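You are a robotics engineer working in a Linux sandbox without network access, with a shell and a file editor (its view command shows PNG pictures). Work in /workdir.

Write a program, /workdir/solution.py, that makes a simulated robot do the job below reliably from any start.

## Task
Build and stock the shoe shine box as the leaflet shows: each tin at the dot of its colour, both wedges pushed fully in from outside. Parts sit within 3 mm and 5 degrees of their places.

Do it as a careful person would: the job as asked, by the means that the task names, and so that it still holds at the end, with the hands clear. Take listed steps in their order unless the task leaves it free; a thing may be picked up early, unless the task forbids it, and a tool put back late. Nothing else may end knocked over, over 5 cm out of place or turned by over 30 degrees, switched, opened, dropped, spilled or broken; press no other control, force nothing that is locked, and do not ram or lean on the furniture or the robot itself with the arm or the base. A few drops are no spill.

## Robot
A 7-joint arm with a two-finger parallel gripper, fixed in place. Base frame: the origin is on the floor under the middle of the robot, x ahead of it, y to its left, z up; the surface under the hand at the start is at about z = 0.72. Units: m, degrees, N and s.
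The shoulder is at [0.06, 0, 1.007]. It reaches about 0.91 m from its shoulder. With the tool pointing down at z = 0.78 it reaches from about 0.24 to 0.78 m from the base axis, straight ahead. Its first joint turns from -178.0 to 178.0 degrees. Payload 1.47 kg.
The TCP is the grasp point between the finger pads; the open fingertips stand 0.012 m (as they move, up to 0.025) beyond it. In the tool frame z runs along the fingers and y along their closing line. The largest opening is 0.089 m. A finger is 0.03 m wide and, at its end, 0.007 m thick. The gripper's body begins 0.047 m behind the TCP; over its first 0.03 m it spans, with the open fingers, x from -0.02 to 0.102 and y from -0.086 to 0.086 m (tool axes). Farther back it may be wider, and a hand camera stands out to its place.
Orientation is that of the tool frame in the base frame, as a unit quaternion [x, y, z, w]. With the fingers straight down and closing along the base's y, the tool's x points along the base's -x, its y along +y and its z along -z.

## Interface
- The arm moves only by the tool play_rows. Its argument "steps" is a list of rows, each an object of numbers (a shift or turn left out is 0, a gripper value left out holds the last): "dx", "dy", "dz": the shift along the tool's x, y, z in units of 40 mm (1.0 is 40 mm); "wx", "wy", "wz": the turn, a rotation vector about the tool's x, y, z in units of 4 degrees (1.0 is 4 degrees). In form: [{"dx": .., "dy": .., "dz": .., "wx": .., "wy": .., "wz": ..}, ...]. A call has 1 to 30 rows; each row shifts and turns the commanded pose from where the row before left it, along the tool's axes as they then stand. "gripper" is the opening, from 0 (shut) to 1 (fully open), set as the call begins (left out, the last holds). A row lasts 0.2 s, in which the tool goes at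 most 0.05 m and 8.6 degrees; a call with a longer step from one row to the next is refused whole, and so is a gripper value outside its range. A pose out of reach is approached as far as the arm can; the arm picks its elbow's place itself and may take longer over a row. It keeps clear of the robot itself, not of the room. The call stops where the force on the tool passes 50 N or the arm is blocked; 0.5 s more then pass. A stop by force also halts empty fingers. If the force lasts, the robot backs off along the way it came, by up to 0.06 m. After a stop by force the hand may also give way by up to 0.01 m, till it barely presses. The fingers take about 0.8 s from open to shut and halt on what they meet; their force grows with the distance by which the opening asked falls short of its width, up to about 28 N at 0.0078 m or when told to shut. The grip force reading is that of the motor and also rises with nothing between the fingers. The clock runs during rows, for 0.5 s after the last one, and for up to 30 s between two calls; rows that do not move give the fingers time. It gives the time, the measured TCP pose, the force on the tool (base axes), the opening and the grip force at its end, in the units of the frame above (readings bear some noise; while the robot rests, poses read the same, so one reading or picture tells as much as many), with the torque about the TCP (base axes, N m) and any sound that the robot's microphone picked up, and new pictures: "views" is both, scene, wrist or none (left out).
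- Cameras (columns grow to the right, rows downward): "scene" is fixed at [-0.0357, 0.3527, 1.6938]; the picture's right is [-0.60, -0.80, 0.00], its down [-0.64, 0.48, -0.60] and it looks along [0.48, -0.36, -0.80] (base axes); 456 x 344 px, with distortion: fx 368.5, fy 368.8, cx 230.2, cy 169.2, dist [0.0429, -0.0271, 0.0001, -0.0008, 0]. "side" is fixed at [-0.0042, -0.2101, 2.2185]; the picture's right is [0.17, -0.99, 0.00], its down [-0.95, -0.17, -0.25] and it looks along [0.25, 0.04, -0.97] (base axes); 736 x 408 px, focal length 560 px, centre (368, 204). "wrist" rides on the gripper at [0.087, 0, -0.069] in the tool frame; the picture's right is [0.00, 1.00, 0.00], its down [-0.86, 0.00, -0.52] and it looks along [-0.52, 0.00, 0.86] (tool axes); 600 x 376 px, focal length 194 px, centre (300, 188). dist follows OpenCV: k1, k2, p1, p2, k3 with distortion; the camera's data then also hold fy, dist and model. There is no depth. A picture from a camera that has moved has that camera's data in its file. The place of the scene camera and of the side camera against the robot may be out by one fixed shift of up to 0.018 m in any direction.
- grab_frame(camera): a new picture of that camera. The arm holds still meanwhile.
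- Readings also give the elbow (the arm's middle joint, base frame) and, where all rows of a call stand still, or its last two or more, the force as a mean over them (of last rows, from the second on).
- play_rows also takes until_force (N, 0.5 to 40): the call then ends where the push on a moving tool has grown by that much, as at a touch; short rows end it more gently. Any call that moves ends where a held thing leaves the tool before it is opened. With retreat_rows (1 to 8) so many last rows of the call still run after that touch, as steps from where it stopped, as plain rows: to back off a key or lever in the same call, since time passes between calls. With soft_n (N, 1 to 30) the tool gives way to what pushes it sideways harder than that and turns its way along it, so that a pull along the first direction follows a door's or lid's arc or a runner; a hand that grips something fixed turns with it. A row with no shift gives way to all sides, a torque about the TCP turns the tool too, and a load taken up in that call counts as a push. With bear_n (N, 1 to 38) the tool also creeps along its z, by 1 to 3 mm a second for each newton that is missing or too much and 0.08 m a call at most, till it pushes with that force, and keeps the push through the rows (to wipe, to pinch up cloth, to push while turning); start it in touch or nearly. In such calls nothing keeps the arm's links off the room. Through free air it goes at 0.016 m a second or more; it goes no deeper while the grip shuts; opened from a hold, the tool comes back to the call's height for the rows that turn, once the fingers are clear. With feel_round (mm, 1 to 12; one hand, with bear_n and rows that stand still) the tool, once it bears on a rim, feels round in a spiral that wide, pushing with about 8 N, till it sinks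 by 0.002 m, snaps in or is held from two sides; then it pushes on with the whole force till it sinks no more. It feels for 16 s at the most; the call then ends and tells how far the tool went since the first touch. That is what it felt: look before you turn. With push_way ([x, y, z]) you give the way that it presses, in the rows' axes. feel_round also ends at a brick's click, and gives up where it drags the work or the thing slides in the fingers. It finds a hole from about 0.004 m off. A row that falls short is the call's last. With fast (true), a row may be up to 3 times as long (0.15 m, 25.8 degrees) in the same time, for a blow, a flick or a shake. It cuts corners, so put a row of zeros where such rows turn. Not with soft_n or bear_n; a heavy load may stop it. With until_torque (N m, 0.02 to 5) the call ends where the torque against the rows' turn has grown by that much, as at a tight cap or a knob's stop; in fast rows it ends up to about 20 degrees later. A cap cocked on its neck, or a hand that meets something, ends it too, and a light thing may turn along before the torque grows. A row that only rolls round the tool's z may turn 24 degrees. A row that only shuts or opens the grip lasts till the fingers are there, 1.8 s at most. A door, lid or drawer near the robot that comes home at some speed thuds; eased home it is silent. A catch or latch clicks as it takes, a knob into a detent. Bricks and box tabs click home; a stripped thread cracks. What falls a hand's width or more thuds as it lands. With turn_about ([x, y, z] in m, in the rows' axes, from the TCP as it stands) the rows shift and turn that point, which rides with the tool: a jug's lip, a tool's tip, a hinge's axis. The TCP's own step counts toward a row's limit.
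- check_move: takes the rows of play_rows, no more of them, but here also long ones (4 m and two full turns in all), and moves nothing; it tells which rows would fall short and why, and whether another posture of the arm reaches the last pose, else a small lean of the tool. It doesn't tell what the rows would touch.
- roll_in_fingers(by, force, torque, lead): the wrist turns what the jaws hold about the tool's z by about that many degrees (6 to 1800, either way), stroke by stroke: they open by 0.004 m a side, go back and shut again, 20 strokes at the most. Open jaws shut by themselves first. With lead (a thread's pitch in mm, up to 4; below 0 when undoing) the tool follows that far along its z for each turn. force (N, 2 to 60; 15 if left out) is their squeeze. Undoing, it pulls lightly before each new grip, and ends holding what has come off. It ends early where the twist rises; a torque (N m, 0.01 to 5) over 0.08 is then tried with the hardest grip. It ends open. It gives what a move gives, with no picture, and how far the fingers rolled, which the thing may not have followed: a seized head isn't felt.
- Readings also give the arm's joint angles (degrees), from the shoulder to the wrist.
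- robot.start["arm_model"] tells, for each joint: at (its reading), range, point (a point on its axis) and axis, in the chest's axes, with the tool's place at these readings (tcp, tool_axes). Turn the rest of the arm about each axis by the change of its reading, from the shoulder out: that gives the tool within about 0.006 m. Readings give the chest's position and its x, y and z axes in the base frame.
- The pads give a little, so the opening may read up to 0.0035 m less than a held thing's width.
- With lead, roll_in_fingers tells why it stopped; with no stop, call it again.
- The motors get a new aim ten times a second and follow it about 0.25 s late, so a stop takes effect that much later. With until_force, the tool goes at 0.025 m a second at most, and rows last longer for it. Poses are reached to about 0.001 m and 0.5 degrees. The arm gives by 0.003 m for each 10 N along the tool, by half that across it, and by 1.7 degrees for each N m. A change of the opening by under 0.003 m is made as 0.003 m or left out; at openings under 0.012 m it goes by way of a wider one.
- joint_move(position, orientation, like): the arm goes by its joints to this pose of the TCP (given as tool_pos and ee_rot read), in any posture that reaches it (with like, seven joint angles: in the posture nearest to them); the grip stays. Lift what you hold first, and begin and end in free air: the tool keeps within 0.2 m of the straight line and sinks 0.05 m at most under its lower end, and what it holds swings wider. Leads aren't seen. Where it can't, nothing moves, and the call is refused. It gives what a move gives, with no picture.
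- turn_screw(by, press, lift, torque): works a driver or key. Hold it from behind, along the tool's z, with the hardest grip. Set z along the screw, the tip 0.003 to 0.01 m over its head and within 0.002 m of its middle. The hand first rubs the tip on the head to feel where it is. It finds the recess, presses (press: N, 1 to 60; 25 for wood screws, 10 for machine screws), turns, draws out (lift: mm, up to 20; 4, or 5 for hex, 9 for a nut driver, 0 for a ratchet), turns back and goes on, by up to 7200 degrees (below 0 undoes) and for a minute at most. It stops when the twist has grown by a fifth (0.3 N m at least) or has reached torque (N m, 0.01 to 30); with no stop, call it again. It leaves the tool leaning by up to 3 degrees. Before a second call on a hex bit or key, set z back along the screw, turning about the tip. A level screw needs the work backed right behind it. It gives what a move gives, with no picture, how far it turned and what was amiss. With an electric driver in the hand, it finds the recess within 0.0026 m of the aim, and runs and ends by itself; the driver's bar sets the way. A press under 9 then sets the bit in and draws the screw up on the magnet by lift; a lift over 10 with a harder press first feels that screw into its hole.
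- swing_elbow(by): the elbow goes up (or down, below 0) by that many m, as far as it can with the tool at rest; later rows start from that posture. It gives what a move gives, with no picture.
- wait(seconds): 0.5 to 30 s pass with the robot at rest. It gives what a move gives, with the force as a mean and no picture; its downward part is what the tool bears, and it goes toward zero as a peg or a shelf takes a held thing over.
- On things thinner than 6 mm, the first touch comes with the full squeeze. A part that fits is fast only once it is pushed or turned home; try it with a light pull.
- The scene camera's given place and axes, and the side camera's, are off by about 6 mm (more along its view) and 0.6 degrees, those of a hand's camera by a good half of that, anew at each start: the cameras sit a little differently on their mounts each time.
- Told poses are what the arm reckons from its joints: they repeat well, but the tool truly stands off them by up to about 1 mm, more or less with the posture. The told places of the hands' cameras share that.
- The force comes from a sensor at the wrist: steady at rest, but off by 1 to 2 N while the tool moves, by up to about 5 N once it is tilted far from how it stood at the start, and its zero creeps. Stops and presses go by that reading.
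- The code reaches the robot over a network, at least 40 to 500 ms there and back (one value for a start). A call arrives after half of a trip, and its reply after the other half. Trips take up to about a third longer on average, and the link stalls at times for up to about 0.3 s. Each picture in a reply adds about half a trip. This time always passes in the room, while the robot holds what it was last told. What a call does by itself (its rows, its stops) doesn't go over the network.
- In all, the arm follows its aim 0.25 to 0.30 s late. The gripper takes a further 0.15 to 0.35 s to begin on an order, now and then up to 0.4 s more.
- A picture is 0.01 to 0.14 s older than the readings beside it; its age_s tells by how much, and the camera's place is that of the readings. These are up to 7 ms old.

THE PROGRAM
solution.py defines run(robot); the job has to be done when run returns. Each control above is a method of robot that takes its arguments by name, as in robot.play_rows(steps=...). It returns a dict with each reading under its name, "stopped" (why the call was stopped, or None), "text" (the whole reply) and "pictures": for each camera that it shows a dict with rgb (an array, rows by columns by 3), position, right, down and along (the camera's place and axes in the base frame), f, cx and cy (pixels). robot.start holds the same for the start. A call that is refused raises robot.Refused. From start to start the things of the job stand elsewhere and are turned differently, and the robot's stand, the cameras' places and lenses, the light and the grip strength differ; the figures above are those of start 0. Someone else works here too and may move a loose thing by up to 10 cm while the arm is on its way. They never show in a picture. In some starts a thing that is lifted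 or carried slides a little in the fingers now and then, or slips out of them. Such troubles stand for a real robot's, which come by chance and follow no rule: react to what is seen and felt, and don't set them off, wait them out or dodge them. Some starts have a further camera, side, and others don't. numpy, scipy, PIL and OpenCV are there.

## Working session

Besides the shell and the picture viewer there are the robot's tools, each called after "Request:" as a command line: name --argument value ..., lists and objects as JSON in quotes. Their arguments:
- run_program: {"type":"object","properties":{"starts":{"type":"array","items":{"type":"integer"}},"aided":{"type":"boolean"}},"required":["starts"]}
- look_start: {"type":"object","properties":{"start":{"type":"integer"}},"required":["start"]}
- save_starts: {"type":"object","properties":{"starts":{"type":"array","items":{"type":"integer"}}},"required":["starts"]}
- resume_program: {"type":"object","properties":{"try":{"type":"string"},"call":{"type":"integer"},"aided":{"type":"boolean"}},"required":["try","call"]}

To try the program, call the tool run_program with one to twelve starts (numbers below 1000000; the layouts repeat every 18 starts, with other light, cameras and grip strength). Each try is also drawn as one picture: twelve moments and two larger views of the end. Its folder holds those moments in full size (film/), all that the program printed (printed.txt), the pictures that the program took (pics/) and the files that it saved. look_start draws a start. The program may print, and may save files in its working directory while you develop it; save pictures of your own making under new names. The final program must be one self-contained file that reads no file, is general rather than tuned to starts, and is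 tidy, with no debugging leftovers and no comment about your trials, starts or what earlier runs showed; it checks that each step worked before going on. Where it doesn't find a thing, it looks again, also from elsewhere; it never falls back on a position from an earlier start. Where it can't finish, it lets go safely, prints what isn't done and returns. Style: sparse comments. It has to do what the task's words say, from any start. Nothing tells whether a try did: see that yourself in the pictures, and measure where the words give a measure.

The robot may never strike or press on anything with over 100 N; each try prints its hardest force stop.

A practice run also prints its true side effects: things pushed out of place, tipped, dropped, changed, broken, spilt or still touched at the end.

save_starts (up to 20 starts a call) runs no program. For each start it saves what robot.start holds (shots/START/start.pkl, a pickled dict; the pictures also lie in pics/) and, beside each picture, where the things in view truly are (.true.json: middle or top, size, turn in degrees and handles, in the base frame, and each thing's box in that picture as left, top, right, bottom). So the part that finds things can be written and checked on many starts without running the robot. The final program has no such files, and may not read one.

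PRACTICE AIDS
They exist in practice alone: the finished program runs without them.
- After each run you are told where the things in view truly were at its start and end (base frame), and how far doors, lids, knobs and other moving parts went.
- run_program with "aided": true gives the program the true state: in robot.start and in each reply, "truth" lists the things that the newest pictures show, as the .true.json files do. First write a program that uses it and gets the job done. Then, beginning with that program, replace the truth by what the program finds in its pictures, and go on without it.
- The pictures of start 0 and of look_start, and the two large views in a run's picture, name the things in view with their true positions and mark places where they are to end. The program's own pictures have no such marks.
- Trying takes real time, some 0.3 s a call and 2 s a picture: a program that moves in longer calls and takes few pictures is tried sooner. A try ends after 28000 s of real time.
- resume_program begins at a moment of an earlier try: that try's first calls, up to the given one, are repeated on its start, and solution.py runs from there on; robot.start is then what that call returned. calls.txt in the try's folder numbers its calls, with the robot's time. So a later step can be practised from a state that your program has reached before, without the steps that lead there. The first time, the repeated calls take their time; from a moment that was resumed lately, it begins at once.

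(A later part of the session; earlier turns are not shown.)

```bash
cd /workdir; ls; ls src; wc -l src/[a-h]_*.py
```

```text
pics
runs
shots
solution.py
src
start0
v
__pycache__
a_geom.py
b_shapes.py
build.py
c_see.py
cal0.py
cal1.py
d_arm.py
dev.py
e_move.py
f_scene.py
lay.py
mock.py
mont.py
o1.py
t1.py
t2.py
t3.py
t4.py
t5.py
t6.py
t7.py
t8.py
util.py
x_base.py
x_kin.py
x_survey.py
  192 src/a_geom.py
  134 src/b_shapes.py
  251 src/c_see.py
   97 src/d_arm.py
   90 src/e_move.py
   48 src/f_scene.py
  812 total
```

```bash
cd /workdir; cat src/a_geom.py src/b_shapes.py
```

```text
"""Builds and stocks the shoe shine box. Shapes are given in mm, everything else in m and degrees."""
import itertools
from functools import lru_cache

import cv2
import numpy as np
from scipy import ndimage
from scipy.spatial import ConvexHull
from scipy.spatial.transform import Rotation

MM = 1e-3
X, Y, Z = np.eye(3)
FILLET = [(1, 0), (0.87, 0.5), (0.5, 0.87), (0, 1)]


# ---------------------------------------------------------------- poses and shapes

def pose(position=(0, 0, 0), axes=np.eye(3)):
    T = np.eye(4)
    T[:3, :3], T[:3, 3] = axes, position
    return T


def shift(x=0, y=0, z=0):
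    return pose((x, y, z))


def turn(axis, degrees):
    return pose(axes=cv2.Rodrigues(np.radians(degrees) * np.asarray(axis, float))[0])


def twist(v):
    return pose(v[:3], cv2.Rodrigues(np.array(v[3:6], float))[0])


def inv(T):
    return pose(-T[:3, :3].T @ T[:3, 3], T[:3, :3].T)


def apply(T, points):
    return np.asarray(points) @ T[:3, :3].T + T[:3, 3]


def unit(v):
    return v / (np.linalg.norm(v, axis=-1, keepdims=True) + 1e-12)


def angle(a, b):
    return np.degrees(np.arccos(np.clip(unit(a) @ unit(b), -1, 1)))


def rotvec(T):
    return Rotation.from_matrix(T[:3, :3]).as_rotvec()


def heading(v):
    return np.degrees(np.arctan2(v[1], v[0]))


def box(xs, ys, zs):
    return np.array(list(itertools.product(xs, ys, zs)), float)


def upright(outline, thickness):
    return np.array([(x, y, z) for x, z in outline for y in (-thickness / 2, thickness / 2)], float)


def slab(outline, zs):
    return np.array([(x, y, z) for x, y in outline for z in zs], float)


def ring(radius, x=0, y=0, n=32):
    a = np.arange(n) * 2 * np.pi / n
    return np.c_[x + radius * np.cos(a), y + radius * np.sin(a)]


def lathe(profile, x=0, y=0, n=32):
    return np.vstack([slab(ring(r, x, y, n), [z]) for r, z in profile])


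def rounded(length, width, radius):
    corner = ring(radius, n=16)[:5] + (length / 2 - radius, width / 2 - radius)
    return np.vstack([corner * s for s in itertools.product((1, -1), repeat=2)])


def pillow(length, width, radius, bottom, top, fillet):
    insets = fillet * (1 - np.array(FILLET))
    return np.vstack([slab(rounded(length - 2 * a, width - 2 * a, radius - a), (bottom + b, top - b)) for a, b in insets])


def mirrored(*pieces):
    return [p * (s, 1, 1) for p in pieces for s in (1, -1)]


def spread(a, b, spacing, least=1):
    n = max(least, int(round(np.linalg.norm(b - a) / spacing)))
    return a + (b - a) * ((np.arange(n) + 0.5) / n)[:, None]


class Shape:
    """A union of convex pieces, with sample points on its edges and on its skin."""

    def __init__(self, pieces, colours=None, marks=(), spacing=3.0, grain=6.0, blurred=()):
        self.pieces = [np.asarray(p, float) * MM for p in pieces]
        hulls = [ConvexHull(p) for p in self.pieces]
        self.planes = [np.unique(h.equations.round(6), axis=0) for h in hulls]
        self.corners = np.vstack([p[h.vertices] for p, h in zip(self.pieces, hulls)])
        self.bounds = np.array([self.corners.min(0), self.corners.max(0)])
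        self.centre = self.bounds.mean(0)
        self.radius = np.linalg.norm(self.corners - self.centre, axis=1).max()
        colours = colours or [""] * len(hulls)
        edges = [self.creases(h, spacing * MM)[:0 if i in blurred else None] for i, h in enumerate(hulls)]
        for outline in marks:
            outline = np.asarray(outline, float) * MM
            facing = unit(np.cross(outline[1] - outline[0], outline[2] - outline[1]))
            edges.append([np.r_[p, unit(b - a), facing, facing, 1]
                          for a, b in zip(outline, np.roll(outline, 1, 0)) for p in spread(a, b, spacing * MM)])
        self.edge_colour = np.repeat(colours + colours[:1] * len(marks), [len(e) for e in edges])
        edges = np.vstack(edges)
        self.edge, self.tangent, self.side_a, self.side_b = np.split(edges[:, :12], 4, axis=1)
        self.sharp = edges[:, 12] > 0
        skin = [self.faces(h, grain * MM) for h in hulls]
        self.skin, self.normal = np.split(np.vstack(skin), 2, axis=1)
        self.colour = np.repeat(colours, [len(s) for s in skin])
        self.probes = np.vstack([self.corners, self.skin, self.edge[self.sharp][::2]])

    def distance(self, points):
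        return np.min([(points @ p[:, :3].T + p[:, 3]).max(1) for p in self.planes], axis=0)

    def creases(self, hull, spacing):
        rows = []
        for i, (face, neighbours) in enumerate(zip(hull.simplices, hull.neighbors)):
            for k, j in enumerate(neighbours):
                na, nb = hull.equations[[i, j], :3]
                if j > i and na @ nb < 0.9999:
                    a, b = hull.points[np.delete(face, k)]
                    inward = unit(na * (na @ nb) - nb), unit(nb * (na @ nb) - na)
                    rows += [np.r_[p, unit(b - a), na, nb, na @ nb < 0.8, inward[0], inward[1]]
                             for p in spread(a, b, spacing)]
        rows = np.array(rows)
        exposed = [self.distance(rows[:, :3] + 3e-4 * rows[:, t:t + 3] + 1e-4 * rows[:, n:n + 3]) > 0
                   for t, n in ((13, 6), (16, 9))]
        return rows[exposed[0] & exposed[1], :13]

    def faces(self, hull, grain):
        corners = hull.points[hull.simplices]
        area = np.linalg.norm(np.cross(corners[:, 1] - corners[:, 0], corners[:, 2] - corners[:, 0]), axis=1) / 2
        k = np.arange(max(6, int(area.sum() / grain ** 2))) + 0.5
        face = np.searchsorted(np.cumsum(area), k / len(k) * area.sum())
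        a, b = np.sqrt(k * 0.7549 % 1)[:, None], (k * 0.5698 % 1)[:, None]
        points = corners[face, 0] * (1 - a) + corners[face, 1] * a * (1 - b) + corners[face, 2] * a * b
        normals = hull.equations[face, :3]
        return np.c_[points, normals][self.distance(points + 1e-4 * normals) > 0]

    def hides(self, eye, points, slack):
        """Which points lie behind this shape, grown by slack, as seen from the eye."""
        rays = points - eye
        length = np.linalg.norm(rays, axis=1)
        near = np.linalg.norm(np.cross(rays, self.centre - eye), axis=1) < (self.radius + abs(slack)) * length
        hidden = np.zeros(len(points), bool)
        if near.any():
            for planes in self.planes:
                rate = rays[near] @ planes[:, :3].T
                reach = (slack - planes[:, 3] - planes[:, :3] @ eye) / np.where(rate == 0, 1e-12, rate)
                enter = np.where(rate < 0, reach, 0).max(1)
                leave = np.where(rate >= 0, reach, np.inf).min(1)
                hidden[near] |= (enter < leave) & (enter < 1 - (1.5 * MM + max(slack, 0)) / length[near])
        return hidden


class Body:
    def __init__(self, name, shape, T=None):
        self.name, self.shape, self.T = name, shape, T

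    @property
    def centre(self):
        return apply(self.T, self.shape.centre)

    def hides(self, eye, points, slack):
        back = inv(self.T)
        return self.shape.hides(apply(back, eye), apply(back, points), slack)

    def gap(self, other, limit):
        """The distance to another body, up to the limit; below zero where they overlap."""
        if np.linalg.norm(self.centre - other.centre) < self.shape.radius + other.shape.radius + limit:
            for a, b in ((self, other), (other, self)):
                local = apply(inv(a.T) @ b.T, b.shape.probes)
                low, high = a.shape.bounds
                local = local[((local > low - abs(limit)) & (local < high + abs(limit))).all(1)]
                if len(local):
                    limit = min(limit, a.shape.distance(local).min())
        return limit


# ---------------------------------------------------------------- the kit

TIN_SLOTS = [(33, y) for y in (104, 67, 30, -7)]
POCKETS = {"black brush": (-34, 72), "beige brush": (-34, -36)}
BOTTLE_HOLES = [(36, -55), (36, -102)]
DAUBER_HOLE = (-30, -109)
SPAN = 138


def frame_of(x, y, length, width):
    return [(x + i * length / 2, y + j * width / 2) for i, j in ((1, 1), (-1, 1), (-1, -1), (1, -1))]


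CUTOUTS = ([frame_of(x, y, 49.7, 19.4) for x, y in TIN_SLOTS]
           + [frame_of(x, y, 33.6, 97.5) for x, y in POCKETS.values()]
           + [frame_of(0, y, 80.7, 12.6) for y in (SPAN, -SPAN)]
           + [ring(15.5, x, y, 24) for x, y in BOTTLE_HOLES] + [ring(5.4, *DAUBER_HOLE, 12)])
PLATE = Shape([box((-86, 86), (-156, 156), (-22, 0))], ["pine"], [slab(c, [0]) for c in CUTOUTS], 5, 12)
TIN = lathe([(25.8 + 2 * i, s * (7 + 2 * j)) for s in (1, -1) for i, j in FILLET], n=40)[:, [0, 2, 1]]
LABEL = [slab(ring(r, n=24), [-9])[:, [0, 2, 1]] for r in (20.9, 23)]
TINS = {c: Shape([TIN], [c], LABEL, 4, 5) for c in ("black", "brown", "red", "blue")}
DAUBER = Shape([lathe([(5, 0), (5, 69)], n=16), lathe([(9, 69), (11, 71), (11, 82.5)], n=24),
                lathe([(10, 82.5), (11, 96)], n=16)], ["pine", "pine", "black"], grain=4, blurred=[2])
BOTTLE = Shape([lathe([(14, 0), (15, 1), (15, 56), (13, 59), (7, 62.5)]), lathe([(8.9, 62.5), (8.9, 78)])],
               ["white", "green"], grain=5)
BRUSHES = {c: Shape([pillow(97.6, 33, 7, 19, 35, 3), box((-46, 46), (-13.5, 13.5), (0, 19))], [c, ""], blurred=[1])
           for c in ("black", "beige", "red")}
PANEL = Shape([box((-40, 40), (-5.9, 5.9), (0, 14)), box((-84, 84), (-6, 6), (14, 48)),
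               box((-67.6, 67.6), (-6, 6), (48, 70)), *mirrored(box((76.4, 84), (-6, 6), (48, 70))),
               upright([(-50, 70), (50, 70), (26, 118), (-26, 118)], 12), box((-15, 15), (-6, 6), (118, 129.6)),
               *mirrored(box((5.6, 15), (-6, 6), (129.6, 141))),
               upright([(-15, 141), (15, 141), (15, 151), (12, 155), (-12, 155), (-15, 151)], 12)],
              ["pine"] * 10, spacing=4, grain=8)
SLAT = Shape([upright([(-158, 12), (158, 12), (158, 34), (154, 38), (-154, 38), (-158, 34)], 8),
              box((-131.5, 131.5), (-4, 4), (0, 12)), *mirrored(box((144.5, 158), (-4, 4), (0, 12)))],
             ["walnut"] * 4, spacing=4, grain=8)
BAR = Shape([box((-131.4, 131.4), (-25, 25), (0, 12)),
             *mirrored(box((131.4, 144.6), (15.4, 25), (0, 12)), box((131.4, 144.6), (-25, -15.4), (0, 12)),
                       slab([(144.6, s * 25) for s in (1, -1)] + [p for p in rounded(330, 50, 6) if p[0] > 0], (0, 12)),
                       lathe([(4, 12), (4, 19.5), (2.7, 22)], x=40, n=12))], ["pine"] * 9, spacing=4, grain=9)
WEDGE = Shape([box((-20.7, -7.3), (-6.7, 6.7), (0, 19.7)),
               np.vstack([box([-7.3], (-5, 5), (0, 8.9)), box([15], (-5, 5), (0, 8.3)), box([21], (-3, 3), (0, 5))])],
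              ["walnut"] * 2, spacing=2, grain=3)
HEEL = [(-70, 8), (-67.3, 16), (-60, 21.8), (-20, 21.8)]
SOLE = [(-20, 21.8), (25, 27.8), (55, 22.5), (67.5, 10), (70, 3)]
FOOTREST = Shape([slab([(x, s * y) for x, y in half for s in (1, -1)], (0, 19.5)) for half in (HEEL, SOLE)]
                 + [box((-30.5, -23), (-19.5, 19.5), (19.5, 25.5))], ["walnut", "walnut", "black"],
                 [slab(frame_of(x, 0, 4.2, 36), [20]) for x in np.arange(8) * 9 - 6.2])
BOWL = Shape([lathe([(52, 0), (64, 14), (70, 50)])], ["blue"], spacing=6, grain=10)


def block(xs, ys, zs):
    return Shape([box(xs, ys, zs)], spacing=1000, grain=1000)


# These are placed from the middle of the plate's top.
MAT = block((-178, 182), (-455, 455), (-31, -22))
TABLE = block((-600, 900), (-1000, 1000), (-200, -31))
LEAFLETS = Shape([upright([(235, -31), (380, 255), (600, 255), (600, -31)], 1400)], spacing=1000, grain=1000)
UNSEEN = block((-250, 300), (-750, 600), (-31, 140))
CORNER_STOPS = block((-94, 94), (-164, 164), (-22, -14))
FOREARM = Shape([lathe([(45, -260), (68, -60), (68, 20), (45, 50)], n=10)], spacing=25, grain=25)
COLUMN = Shape([lathe([(85, 700), (85, 1100)], 60, n=12), box((-150, 190), (-130, 130), (600, 755))], spacing=40, grain=50)


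def finger_reach(opening):
    return np.sqrt(0.055 ** 2 - (opening / 2 - 0.009) ** 2) - 0.030


def hand_shape(opening):
    return hand_at(int(round(opening / MM)))


@lru_cache(None)
def hand_at(opening):
    h, tip = opening / 2, finger_reach(opening * MM) / MM
    finger = [box((-15.5, 15.5), (h, h + 6.5), (tip - 38, tip)), box((-11, 11), (h + 3, h + 12), (tip - 42, tip - 17)),
              np.vstack([box((-17, 17), (h + 1, h + 17), [tip - 41]), box((-12, 12), (h + 6, h + 42), (tip - 59, tip - 68))]),
              np.vstack([box((-12, 12), [h + 42], [tip - 68]), box((-12, 12), (10, 48), [-92]), box((-12, 12), [h + 6], [tip - 60])])]
    housing = [box((-20, 20), (-50, 50), (-112, -47)), lathe([(42, -112), (45, -290)], n=8)]
    camera = [box((64, 104), (-22, 22), (-100, -54)), box((20, 90), (-10, 10), (-140, -95))]
    shape = Shape([f * (1, s, 1) for f in finger for s in (1, -1)] + housing + camera, spacing=7, grain=14)
    shape.planes = shape.planes[:-2]
    return shape


class Kind:
    """What parts of one sort have in common.

    rests: the ways it can lie, the usual one first, as (turn, yaw after which it looks the same, height of support).
    pinches: (point, closing axis, width) in mm. spins: the turns that leave it the same.
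    leans: (turn, rest) - let go at that turn, it falls to that rest. cradle: the holder it comes in.
    """

    def __init__(self, shape, rests, pinches=(), spins=(0,), spin_axis=Z, leans=(), cradle=None):
        self.shape, self.pinches, self.cradle = shape, pinches, cradle
        self.rests = [(self.resting(turned, lift * MM), period) for turned, period, lift in rests]
        self.leans = [(self.resting(turned), self.rests[i][0]) for turned, i in leans]
        self.spins = np.array([turn(spin_axis, a) for a in spins])

    def resting(self, turned, lift=0):
        centre = apply(turned, self.shape.centre)
        return shift(-centre[0], -centre[1], lift - apply(turned, self.shape.corners)[:, 2].min()) @ turned


AS_IS, ROUND, ALL_ROUND = np.eye(4), 1, range(0, 360, 15)
TIN_KINDS = {c: Kind(shape, [(AS_IS, 360, 0), (turn(X, -90), ROUND, 0), (turn(X, 90), ROUND, 0)],
                     [((0, 0, 14), Y, 18), ((0, 0, 0), X, 56)], ALL_ROUND, Y, cradle=block((-28, 28), (-16, 16), (0, 9)))
             for c, shape in TINS.items()}
BRUSH_KINDS = {c: Kind(shape, [(AS_IS, 180, 0), (turn(X, 86), 360, 0), (turn(X, 180), 180, 0)],
                       [((x, 0, 27), Y, 33) for x in (0, 18, -18)] + [((0, y, 17.5), Z, 35) for y in (7, -7)], (0, 180),
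                       leans=[(turn(X, 20), 0), (turn(X, -20), 0), (turn(X, 115), 1), (turn(X, -115), 1)])
               for c, shape in BRUSHES.items()}
DAUBER_KIND = Kind(DAUBER, [(AS_IS, ROUND, 0), (turn(Y, 85), 360, 0)], [((0, 0, 78), Y, 22)], ALL_ROUND,
                   cradle=Shape([lathe([(11, 0), (11, 14)], n=8)], spacing=10))
BOTTLE_KIND = Kind(BOTTLE, [(AS_IS, ROUND, 0), (turn(Y, 90), 360, 0), (turn(Y, 58), 360, 0)],
                   [((0, 0, 47), Y, 30), ((0, 0, 34), Y, 30)], ALL_ROUND)
PANEL_KIND = Kind(PANEL, [(AS_IS, 180, 0), (turn(X, 90), 360, 0)], [((0, 0, 143), Y, 12), ((0, 0, 140), X, 30)], (0, 180),
                  cradle=block((-48, 48), (-14, 14), (0, 11)))
SLAT_KIND = Kind(SLAT, [(AS_IS, 180, 0), (turn(X, 90), 360, 0)], [((0, 0, 30), Y, 8)], (0, 180),
                 cradle=Shape(mirrored(box((85, 105), (-12, 12), (0, 12))), spacing=10))
BAR_KIND = Kind(BAR, [(AS_IS, 180, 8), (AS_IS, 180, 0)], [((0, 0, 7), Y, 50)], (0, 180))
WEDGE_KIND = Kind(WEDGE, [(AS_IS, 360, 0), (turn(X, 90), 360, 0), (turn(X, -90), 360, 0), (turn(Y, -90), 360, 0)],
                  [((-14, 0, 12), Y, 14), ((0, 0, 3), X, 42)], leans=[(turn(X, 24), 0), (turn(X, -24), 0)])
FOOTREST_KIND = Kind(FOOTREST, [(AS_IS, 360, 0)], [((-36, 0, 12), Y, 43.6)])
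BOWL_KIND = Kind(BOWL, [(AS_IS, ROUND, 0)])


class Part(Body):
    def __init__(self, name, kind):
        super().__init__(name, kind.shape)
        self.kind, self.seated = kind, False
```

```bash
cd /workdir; cat src/c_see.py src/d_arm.py
```

```text
# ---------------------------------------------------------------- seeing

CAMERA = pose((0.0865, 0, -0.0701), np.array([(0, 1, 0), (-0.8558, 0, -0.5173), (-0.5173, 0, 0.8558)]).T)


class View:
    """A picture from the hand's camera. The mount's error is shared by all views."""
    mount = np.eye(4)
    pine = np.array([0.68, 0.41, 0.16], np.float32)

    def __init__(self, picture, opening):
        self.told = pose(picture["position"], unit(np.array([picture[k] for k in ("right", "down", "along")])).T)
        self.f, self.middle = picture["f"], np.array([picture["cx"], picture["cy"]]) - 0.5
        self.rgb = np.asarray(picture["rgb"])
        self.linear = (self.rgb.astype(np.float32) / 255) ** 2.2
        self.hand = Body("hand", hand_shape(opening), self.told @ inv(CAMERA))

    @property
    def T(self):
        return self.told @ View.mount

    @property
    def eye(self):
        return self.T[:3, 3]

    def project(self, points, T=None):
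        local = apply(inv(self.T if T is None else T), points)
        return self.middle + self.f * local[..., :2] / np.maximum(local[..., 2:], 1e-3)

    def sample(self, image, pixels):
        pixels = np.asarray(pixels, np.float32)
        return cv2.remap(image, pixels[..., 0], pixels[..., 1], cv2.INTER_LINEAR, borderMode=cv2.BORDER_REPLICATE)

    def shows(self, points, others=(), hand_slack=2 * MM):
        pixels = self.project(points)
        shown = ((pixels > 3) & (pixels < np.array(self.rgb.shape[1::-1]) - 4)).all(1)
        for body, slack in [(self.hand, hand_slack)] + [(b, 0.5 * MM) for b in others]:
            if shown.any():
                shown[shown] = ~body.hides(self.eye, points[shown], slack)
        return shown

    def outline(self, shape, T, others=()):
        """Which of the shape's edge points are in view, with their pixels and the outward normals there."""
        eye = apply(inv(T), self.eye)
        rays = unit(eye - shape.edge)
        a, b = (rays * shape.side_a).sum(1), (rays * shape.side_b).sum(1)
        index = np.flatnonzero(((a > 0) != (b > 0)) | (shape.sharp & (a > 0.15) & (b > 0.15)))
        index = index[~shape.hides(eye, shape.edge[index], -0.2 * MM)]
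        index = index[self.shows(apply(T, shape.edge[index]), others)]
        pixels, ahead, outside = (self.project(apply(T, shape.edge[index] + MM * d))
                                  for d in (0, shape.tangent[index], (shape.side_a + shape.side_b)[index]))
        normals = unit(ahead - pixels)[:, ::-1] * (1, -1)
        return index, pixels, normals * np.sign(((outside - pixels) * normals).sum(1, keepdims=True))

    def find_edges(self, pixels, normals, colours, two_sided, reach):
        """For each pixel, the likeliest edge along its normal that has the colour inside, and its weight."""
        steps = np.arange(-reach - 3, reach + 3.1, 0.5)
        line = pixels[:, None] + steps[:, None] * normals[:, None]
        along = (normals[:, ::-1] * (1, -1))[:, None]
        profile = sum(self.sample(self.linear, line + k * along) for k in (-1, 0, 1)) / 3
        alike = np.ones(profile.shape[:2])
        for colour in set(colours) - {""}:
            alike[colours == colour] = np.minimum(1, 0.15 + 3 * likeness(profile[colours == colour], colour))
        alike = np.maximum(alike[:, :-9], alike[:, 9:] * two_sided[:, None])[:, 1:-1]
        inner, outer, steps = profile[:, 3:-6], profile[:, 6:-3], steps[3:-6] + 0.75
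        slope = np.linalg.norm(outer - inner, axis=2)
        contrast = np.linalg.norm((outer - inner) / (outer + inner + 0.012), axis=2)[:, 1:-1]
        peak = (slope[:, 1:-1] >= slope[:, :-2]) & (slope[:, 1:-1] > slope[:, 2:])
        weight = peak * alike * np.clip((contrast - 0.04) / 0.15, 0, 1)
        k, row = (weight * np.minimum(contrast, 0.3) ** 0.5 * np.exp(-(steps[1:-1] / reach) ** 2)).argmax(1), np.arange(len(pixels))
        before, top, after = slope[row, k], slope[row, k + 1], slope[row, k + 2]
        offset = steps[k + 1] + 0.25 * np.clip((after - before) / (2 * top - before - after + 1e-9), -1, 1)
        return pixels + offset[:, None] * normals, weight[row, k]

    def match(self, shape, T, others, reach):
        index, pixels, normals = self.outline(shape, T, others)
        if not len(index):
            return index, pixels, normals, np.zeros(0)
        flat = (shape.side_a[index] == shape.side_b[index]).all(1)
        pixels, weight = self.find_edges(pixels, normals, shape.edge_colour[index], flat, reach)
        return index, pixels, normals, weight


def fit(shape, T, views, loose, others=(), reaches=(6, 4, 2.5, 2), axes=np.eye(3)):
    """Moves the shape till its edges lie on those of the pictures.

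    loose says how far it may be off: mm along, and degrees about, the given axes; six more values free the mount.
    Returns the pose and the share of its edges that were found, balanced over their directions.
    """
    frame = pose(apply(T, shape.centre), axes)
    local, mount = inv(frame) @ T, View.mount
    scale = np.array(loose) * np.resize([MM] * 3 + [np.radians(1)] * 3, len(loose))
    x, prior = np.zeros(len(loose)), np.eye(len(loose))

    def placed(x):
        if len(x) > 6:
            View.mount = mount @ twist((x * scale)[6:])
        return frame @ twist(x * scale) @ local

    def errors(x):
        T = placed(x)
        return np.concatenate([((view.project(apply(T, shape.edge[index])) - pixels) * normals).sum(1)
                               for view, (index, pixels, normals, _) in zip(views, found)])

    for reach in reaches:
        found = [view.match(shape, placed(x), others, reach) for view in views]
        if sum(len(m[0]) for m in found) < 8:
            return T, 0.0
        weight, error = np.concatenate([m[3] for m in found]), errors(x)
        slopes = np.stack([(errors(x + 1e-3 * e) - error) / 1e-3 for e in prior], axis=1)
        step = 0 * x
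        for width in np.geomspace(reach, reach / 5, 6):
            w = weight / (1 + ((error + slopes @ step) / width) ** 2) ** 2 / max(1, width)
            step = -np.linalg.solve(slopes.T @ (w[:, None] * slopes) + prior, slopes.T @ (w * error) + x)
        x = x + step
    good, T = weight * np.exp(-(errors(x) / 0.9) ** 2), placed(x)
    across = np.vstack([unit(np.cross(shape.tangent[m[0]], shape.edge[m[0]] - apply(inv(T), view.eye))) ** 2
                        for view, m in zip(views, found)])
    return T, float(np.prod((good @ across + 3 * good.mean()) / (across.sum(0) + 3)) ** (1 / 3))


# Hues and the span of brightness, as logarithms against the plate's pine.
TONES = {"pine": (0.05, -0.08, -1.7, 0.8), "beige": (-0.1, 0.25, -1.0, 0.9), "walnut": (0.18, 0.12, -3.6, -1.2),
         "black": (-0.33, 0.65, -5.0, -2.0), "white": (-0.42, 0.65, -1.0, 1.5), "brown": (0.45, -0.1, -2.8, -0.8),
         "red": (1.8, 0.45, -2.8, -0.3), "blue": (-0.95, 1.9, -2.6, 0.0), "green": (-1.9, -0.25, -2.6, -0.3)}


def likeness(linear, colour):
    r, g, b = np.moveaxis(np.log(linear / View.pine + 0.01), -1, 0)
    red, blue, darkest, lightest = TONES[colour]
    level = (r + g + b) / 3
    off = (((r - g - red) / (0.17 + 0.3 * abs(red))) ** 2 + ((b - g - blue) / (0.27 + 0.15 * abs(blue))) ** 2
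           + ((level - np.clip(level, darkest, lightest)) / 0.4) ** 2)
    return np.exp(-off / 2)


def colour_fit(shape, T, views, others=()):
    """How well the pictures show the shape's colours where its skin would be."""
    found = {c: [] for c in set(shape.colour) - {""}}
    for view in views:
        eye = apply(inv(T), view.eye)
        index = np.flatnonzero((unit(eye - shape.skin) * shape.normal).sum(1) > 0.3)
        index = index[~shape.hides(eye, shape.skin[index], -0.2 * MM)]
        index = index[view.shows(apply(T, shape.skin[index]), others)]
        for colour in found:
            points = apply(T, shape.skin[index[shape.colour[index] == colour]])
            if len(points):
                found[colour] += list(likeness(view.sample(view.linear, view.project(points)[None])[0], colour))
    means = [np.mean(f) for f in found.values() if f] or [0]
    return float(np.prod(means) ** (1 / len(means)))


def best_views(shape, T, views, others, count):
    centre = apply(T, shape.centre)
    points = apply(T, shape.skin[::max(1, len(shape.skin) // 40)])
    views = sorted(views, key=lambda v: np.linalg.norm(v.eye - centre))
    merits = [v.shows(points, others).mean() ** 2 / (0.1 + np.linalg.norm(v.eye - centre)) ** 2 for v in views]
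    return [views[i] for i in np.argsort(merits)[::-1][:count] if merits[i] > 0.2 * max(merits)]


class Scan:
    """Views laid onto slices at given heights over the ground. What has that height lines up in all of them."""
    PITCH, LAYER, BINS = 2.5 * MM, 4 * MM, 12

    def __init__(self, views, frame, xs, ys, ground):
        self.views, self.frame, self.layers = views, frame, {}
        x, y = np.meshgrid(np.arange(*xs, self.PITCH), np.arange(*ys, self.PITCH), indexing="ij")
        self.grid = np.dstack([x, y, ground(x, y)])
        self.local = [np.float32(np.moveaxis(apply(inv(v.T) @ frame, self.grid), -1, 0)).copy() for v in views]
        self.free = [self.past_hand(v) for v in views]

    @staticmethod
    def past_hand(view):
        rows, columns = view.rgb.shape[:2]
        pixels = np.dstack(np.meshgrid(np.arange(2, columns, 4), np.arange(2, rows, 4))).reshape(-1, 2)
        points = apply(view.T, 0.3 * np.c_[(pixels - view.middle) / view.f, np.ones(len(pixels))])
        free = view.shows(points, hand_slack=4 * MM).reshape(-1, len(range(2, columns, 4)))
        return cv2.resize(np.float32(free), (columns, rows))

    def make_layer(self, height):
        field, colour, total = 0, 0, 10
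        for view, local, free in zip(self.views, self.local, self.free):
            x, y, z = local + np.float32(height * view.T[2, :3, None, None])
            pixels = [float(m) + float(view.f) * p / np.maximum(z, 1e-3) for m, p in zip(view.middle, (x, y))]
            weight = cv2.remap(free, *pixels, cv2.INTER_LINEAR) / (0.03 + x * x + y * y + z * z) ** 3
            tone = np.log(cv2.remap(view.linear, *pixels, cv2.INTER_LINEAR, borderMode=cv2.BORDER_REPLICATE) + 0.012)
            gy, gx = (cv2.Sobel(tone, -1, *d, scale=0.25) for d in ((1, 0), (0, 1)))
            cos, sin = (cv2.transform(p, np.ones((1, 3))) for p in (gy * gy - gx * gx, -2 * gx * gy))
            field = field + np.stack([cos, sin]) * (weight / (cv2.magnitude(cos, sin) + 0.15))
            colour, total = colour + tone * weight[..., None], total + weight
        layer = {"colour": np.maximum(np.exp(colour / total[..., None]) - 0.012, 0)}
        for i, a in enumerate(2 * np.pi * np.arange(self.BINS) / self.BINS):
            edges = np.maximum(field[0] * float(np.cos(a)) + field[1] * float(np.sin(a)), 0) / total
            layer[i] = cv2.blur(cv2.dilate(edges, np.ones((2, 2))), (2, 2), anchor=(0, 0)) + 0.001
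        return layer

    def map_of(self, height, key):
        """The strength of edges of one direction, or the likeness to a colour, at that height."""
        k = round(height / self.LAYER)
        if k not in self.layers:
            self.layers[k] = self.make_layer(k * self.LAYER)
        if key not in self.layers[k]:
            self.layers[k][key] = likeness(self.layers[k]["colour"], key)
        return self.layers[k][key]

    def gathered(self, points, maps):
        """For every place, the mean of the maps at the points' offsets from it."""
        total = np.zeros(self.grid.shape[:2], np.float32)
        rows, columns = total.shape
        for (i, j), values in zip(np.round(points[:, :2] / self.PITCH).astype(int).tolist(), maps):
            if abs(i) < rows and abs(j) < columns:
                total[max(0, -i):rows - max(0, i), max(0, -j):columns - max(0, j)] += \
                    values[max(0, i):rows + min(0, i), max(0, j):columns + min(0, j)]
        return total / max(1, len(points))

    def vacant(self, bodies):
        mask = np.ones(self.grid.shape[:2], np.float32)
        for body in bodies:
            cells = (apply(inv(self.frame) @ body.T, body.shape.corners) - self.grid[0, 0])[:, 1::-1] / self.PITCH
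            cv2.fillConvexPoly(mask, cv2.convexHull(np.int32(np.round(cells))), 0)
        return mask

    def candidates(self, shape, rest, period, count, taken=()):
        """The likeliest poses of the shape, lying as rest says and turned about the vertical."""
        eye = apply(inv(rest), (0.001, 0.001, 5))
        a, b = shape.side_a @ unit(eye), shape.side_b @ unit(eye)
        rim = ((a > 0) != (b > 0)) | (shape.sharp & (a > 0.1) & (b > 0.1))
        rim = np.flatnonzero(rim & (np.abs(shape.tangent @ rest[2, :3]) < 0.65) & ~shape.hides(eye, shape.edge, -0.2 * MM))
        top = (shape.normal @ rest[2, :3] > 0.6) & (shape.colour != "") & ~shape.hides(eye, shape.skin, -0.2 * MM)
        lengthwise = np.abs(shape.tangent[rim] @ rest[0, :3]) > np.abs(shape.tangent[rim] @ rest[1, :3])
        along, across, top = (i[np.linspace(0, len(i) - 1, min(n, len(i))).astype(int)]
                              for i, n in ((rim[lengthwise], 40), (rim[~lengthwise], 40), (np.flatnonzero(top), 16)))
        reach = np.linalg.norm(apply(rest, shape.corners)[:, :2], axis=1).max()
        vacant = self.vacant(taken)
        best, best_yaw = np.zeros((2, *vacant.shape), np.float32)
        for yaw in np.linspace(0, period, int(np.radians(period) * reach / 0.007) + 1, endpoint=False):
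            T = turn(Z, yaw) @ rest
            skin = apply(T, shape.skin[top])
            score = 0.15 + self.gathered(skin, [self.map_of(p[2], c) for p, c in zip(skin, shape.colour[top])])
            score *= self.gathered(skin, [vacant] * len(skin)) ** 3
            for group in (along, across):
                points = apply(T, shape.edge[group])
                bins = np.round(heading(T[:3, :3] @ shape.tangent[group].T) / 180 * self.BINS).astype(int) % self.BINS
                score *= np.sqrt(self.gathered(points, [self.map_of(p[2], i) for p, i in zip(points, bins.tolist())]))
            best_yaw[score > best] = yaw
            best = np.maximum(best, score)
        peaks = np.argwhere((best == ndimage.maximum_filter(best, 7)) & (best > 0.1))
        peaks = sorted(map(tuple, peaks), key=lambda p: -best[p])[:count]
        return [(best[p], self.frame @ pose(self.grid[p]) @ turn(Z, best_yaw[p]) @ rest) for p in peaks]


# ---------------------------------------------------------------- the arm

SHOULDER = np.array([0.06, 0, 1.007])
JOINT_POINTS = SHOULDER + MM * np.array([(0, 0, 0), (0, 0, 0), (0, 0, 293), (52.5, 0, 293), (-25, 0, 635.5),
                                         (-25, 0, 635.5), (-101, 0, 732.5)])
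STRETCHED = pose(SHOULDER + (-0.101, 0, 0.8823), np.diag([-1, -1, 1]))
JOINT_LIMITS = np.array([(-165, 165), (-100, 105), (-1, 1), (40, 172), (-150, 150), (14, 135), (-165, 165)])
FULL_OPENING = 0.089


class Trouble(Exception):
    """A step did not go as planned."""


def tool_at(joints):
    T = np.eye(4)
    for point, axis, q in zip(JOINT_POINTS, (Z, Y, Z, Y, Z, Y, Z), joints):
        T = T @ pose(point) @ turn(axis, q) @ pose(-point)
    return T @ STRETCHED


def postures(tools):
    """Joint angles with the elbow straight up for each tool pose; NaN where there are none."""
    tools = np.reshape(tools, (-1, 4, 4))
    tcp, x, z = tools[:, :3, 3] - SHOULDER, tools[:, :3, 0], tools[:, :3, 2]
    upper, fore = np.hypot(0.0525, 0.293), np.hypot(0.0775, 0.3425)
    upper_lean, fore_lean = np.arctan2(0.0525, 0.293), np.arctan2(-0.0775, 0.3425)
    forearm = unit((tcp - 0.2468 * z) * (1, 1, 0))
    for _ in range(14):
        y6 = unit(np.cross(forearm, z))
        x6 = np.cross(y6, z)
        wrist = tcp + 0.076 * x6 - 0.2468 * z
        out = unit(wrist * (1, 1, 0))
        cosine = ((wrist ** 2).sum(1) - upper ** 2 - fore ** 2) / (2 * upper * fore)
        bend = np.arccos(np.clip(cosine, -1, 1))
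        q2 = (np.arctan2((wrist * out).sum(1), wrist[:, 2]) - upper_lean
              - np.arctan2(fore * np.sin(bend), upper + fore * np.cos(bend)))
        q4 = bend + upper_lean - fore_lean
        before, forearm = forearm, np.sin(q2 + q4)[:, None] * out + np.cos(q2 + q4)[:, None] * Z

    def between(a, b, axis):
        return np.arctan2((np.cross(a, b) * axis).sum(1), (a * b).sum(1))

    joints = np.degrees(np.c_[np.arctan2(out[:, 1], out[:, 0]), q2, 0 * q2, q4, between(np.cross(Z, out), y6, forearm),
                              between(forearm, z, y6), between(-x6, x, z)])
    valid = ((joints > JOINT_LIMITS[:, 0]) & (joints < JOINT_LIMITS[:, 1])).all(1)
    joints[~valid | (np.linalg.norm(before - forearm, axis=1) > 0.003)] = np.nan
    return joints


def reachable(tools):
    return not np.isnan(postures(tools)).any()


class Arm:
    """Wraps the robot's controls, and keeps the commanded pose from which rows start."""

    def __init__(self, robot):
        self.robot = robot
        self.read(robot.start)
        self.aim = self.tool

    def read(self, reply):
        self.tool = pose(reply["tool_pos"], Rotation.from_quat(reply["ee_rot"]).as_matrix())
        self.joints, self.opening = np.array(reply["joint angles"], float), reply["opening"]
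        self.force, self.stopped = np.array(reply["force"], float), reply["stopped"]
        self.reply = reply

    def slide(self, goal, step=0.04, **options):
        """Goes straight to the goal. Returns whether it got there without a stop."""
        way, spin = goal[:3, 3] - self.aim[:3, 3], rotvec(inv(self.aim) @ goal)
        n = int(max(np.linalg.norm(way) / step, np.degrees(np.linalg.norm(spin)) / 6)) + 1
        rows = []
        for i in range(n):
            axes = (self.aim @ twist(np.r_[0, 0, 0, spin * i / n]))[:3, :3]
            values = np.r_[way @ axes / 0.04, np.degrees(spin) / 4] / n
            rows.append(dict(zip(("dx", "dy", "dz", "wx", "wy", "wz"), values.tolist())))
        for i in range(0, n, 30):
            self.read(self.robot.play_rows(steps=rows[i:i + 30], **options))
            if self.stopped:
                break
        self.aim = self.tool if self.stopped else goal
        return not self.stopped

    def swing(self, joints, goal):
        self.read(self.robot.joint_move(position=goal[:3, 3].tolist(), like=joints.tolist(),
                                        orientation=Rotation.from_matrix(goal[:3, :3]).as_quat().tolist()))
        self.aim = self.tool if self.stopped else goal
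        return not self.stopped

    def grip(self, opening):
        self.read(self.robot.play_rows(steps=[{}], gripper=float(np.clip(opening / FULL_OPENING, 0, 1))))

    def look(self):
        return View(self.robot.grab_frame(camera="wrist")["pictures"]["wrist"], self.opening)
```

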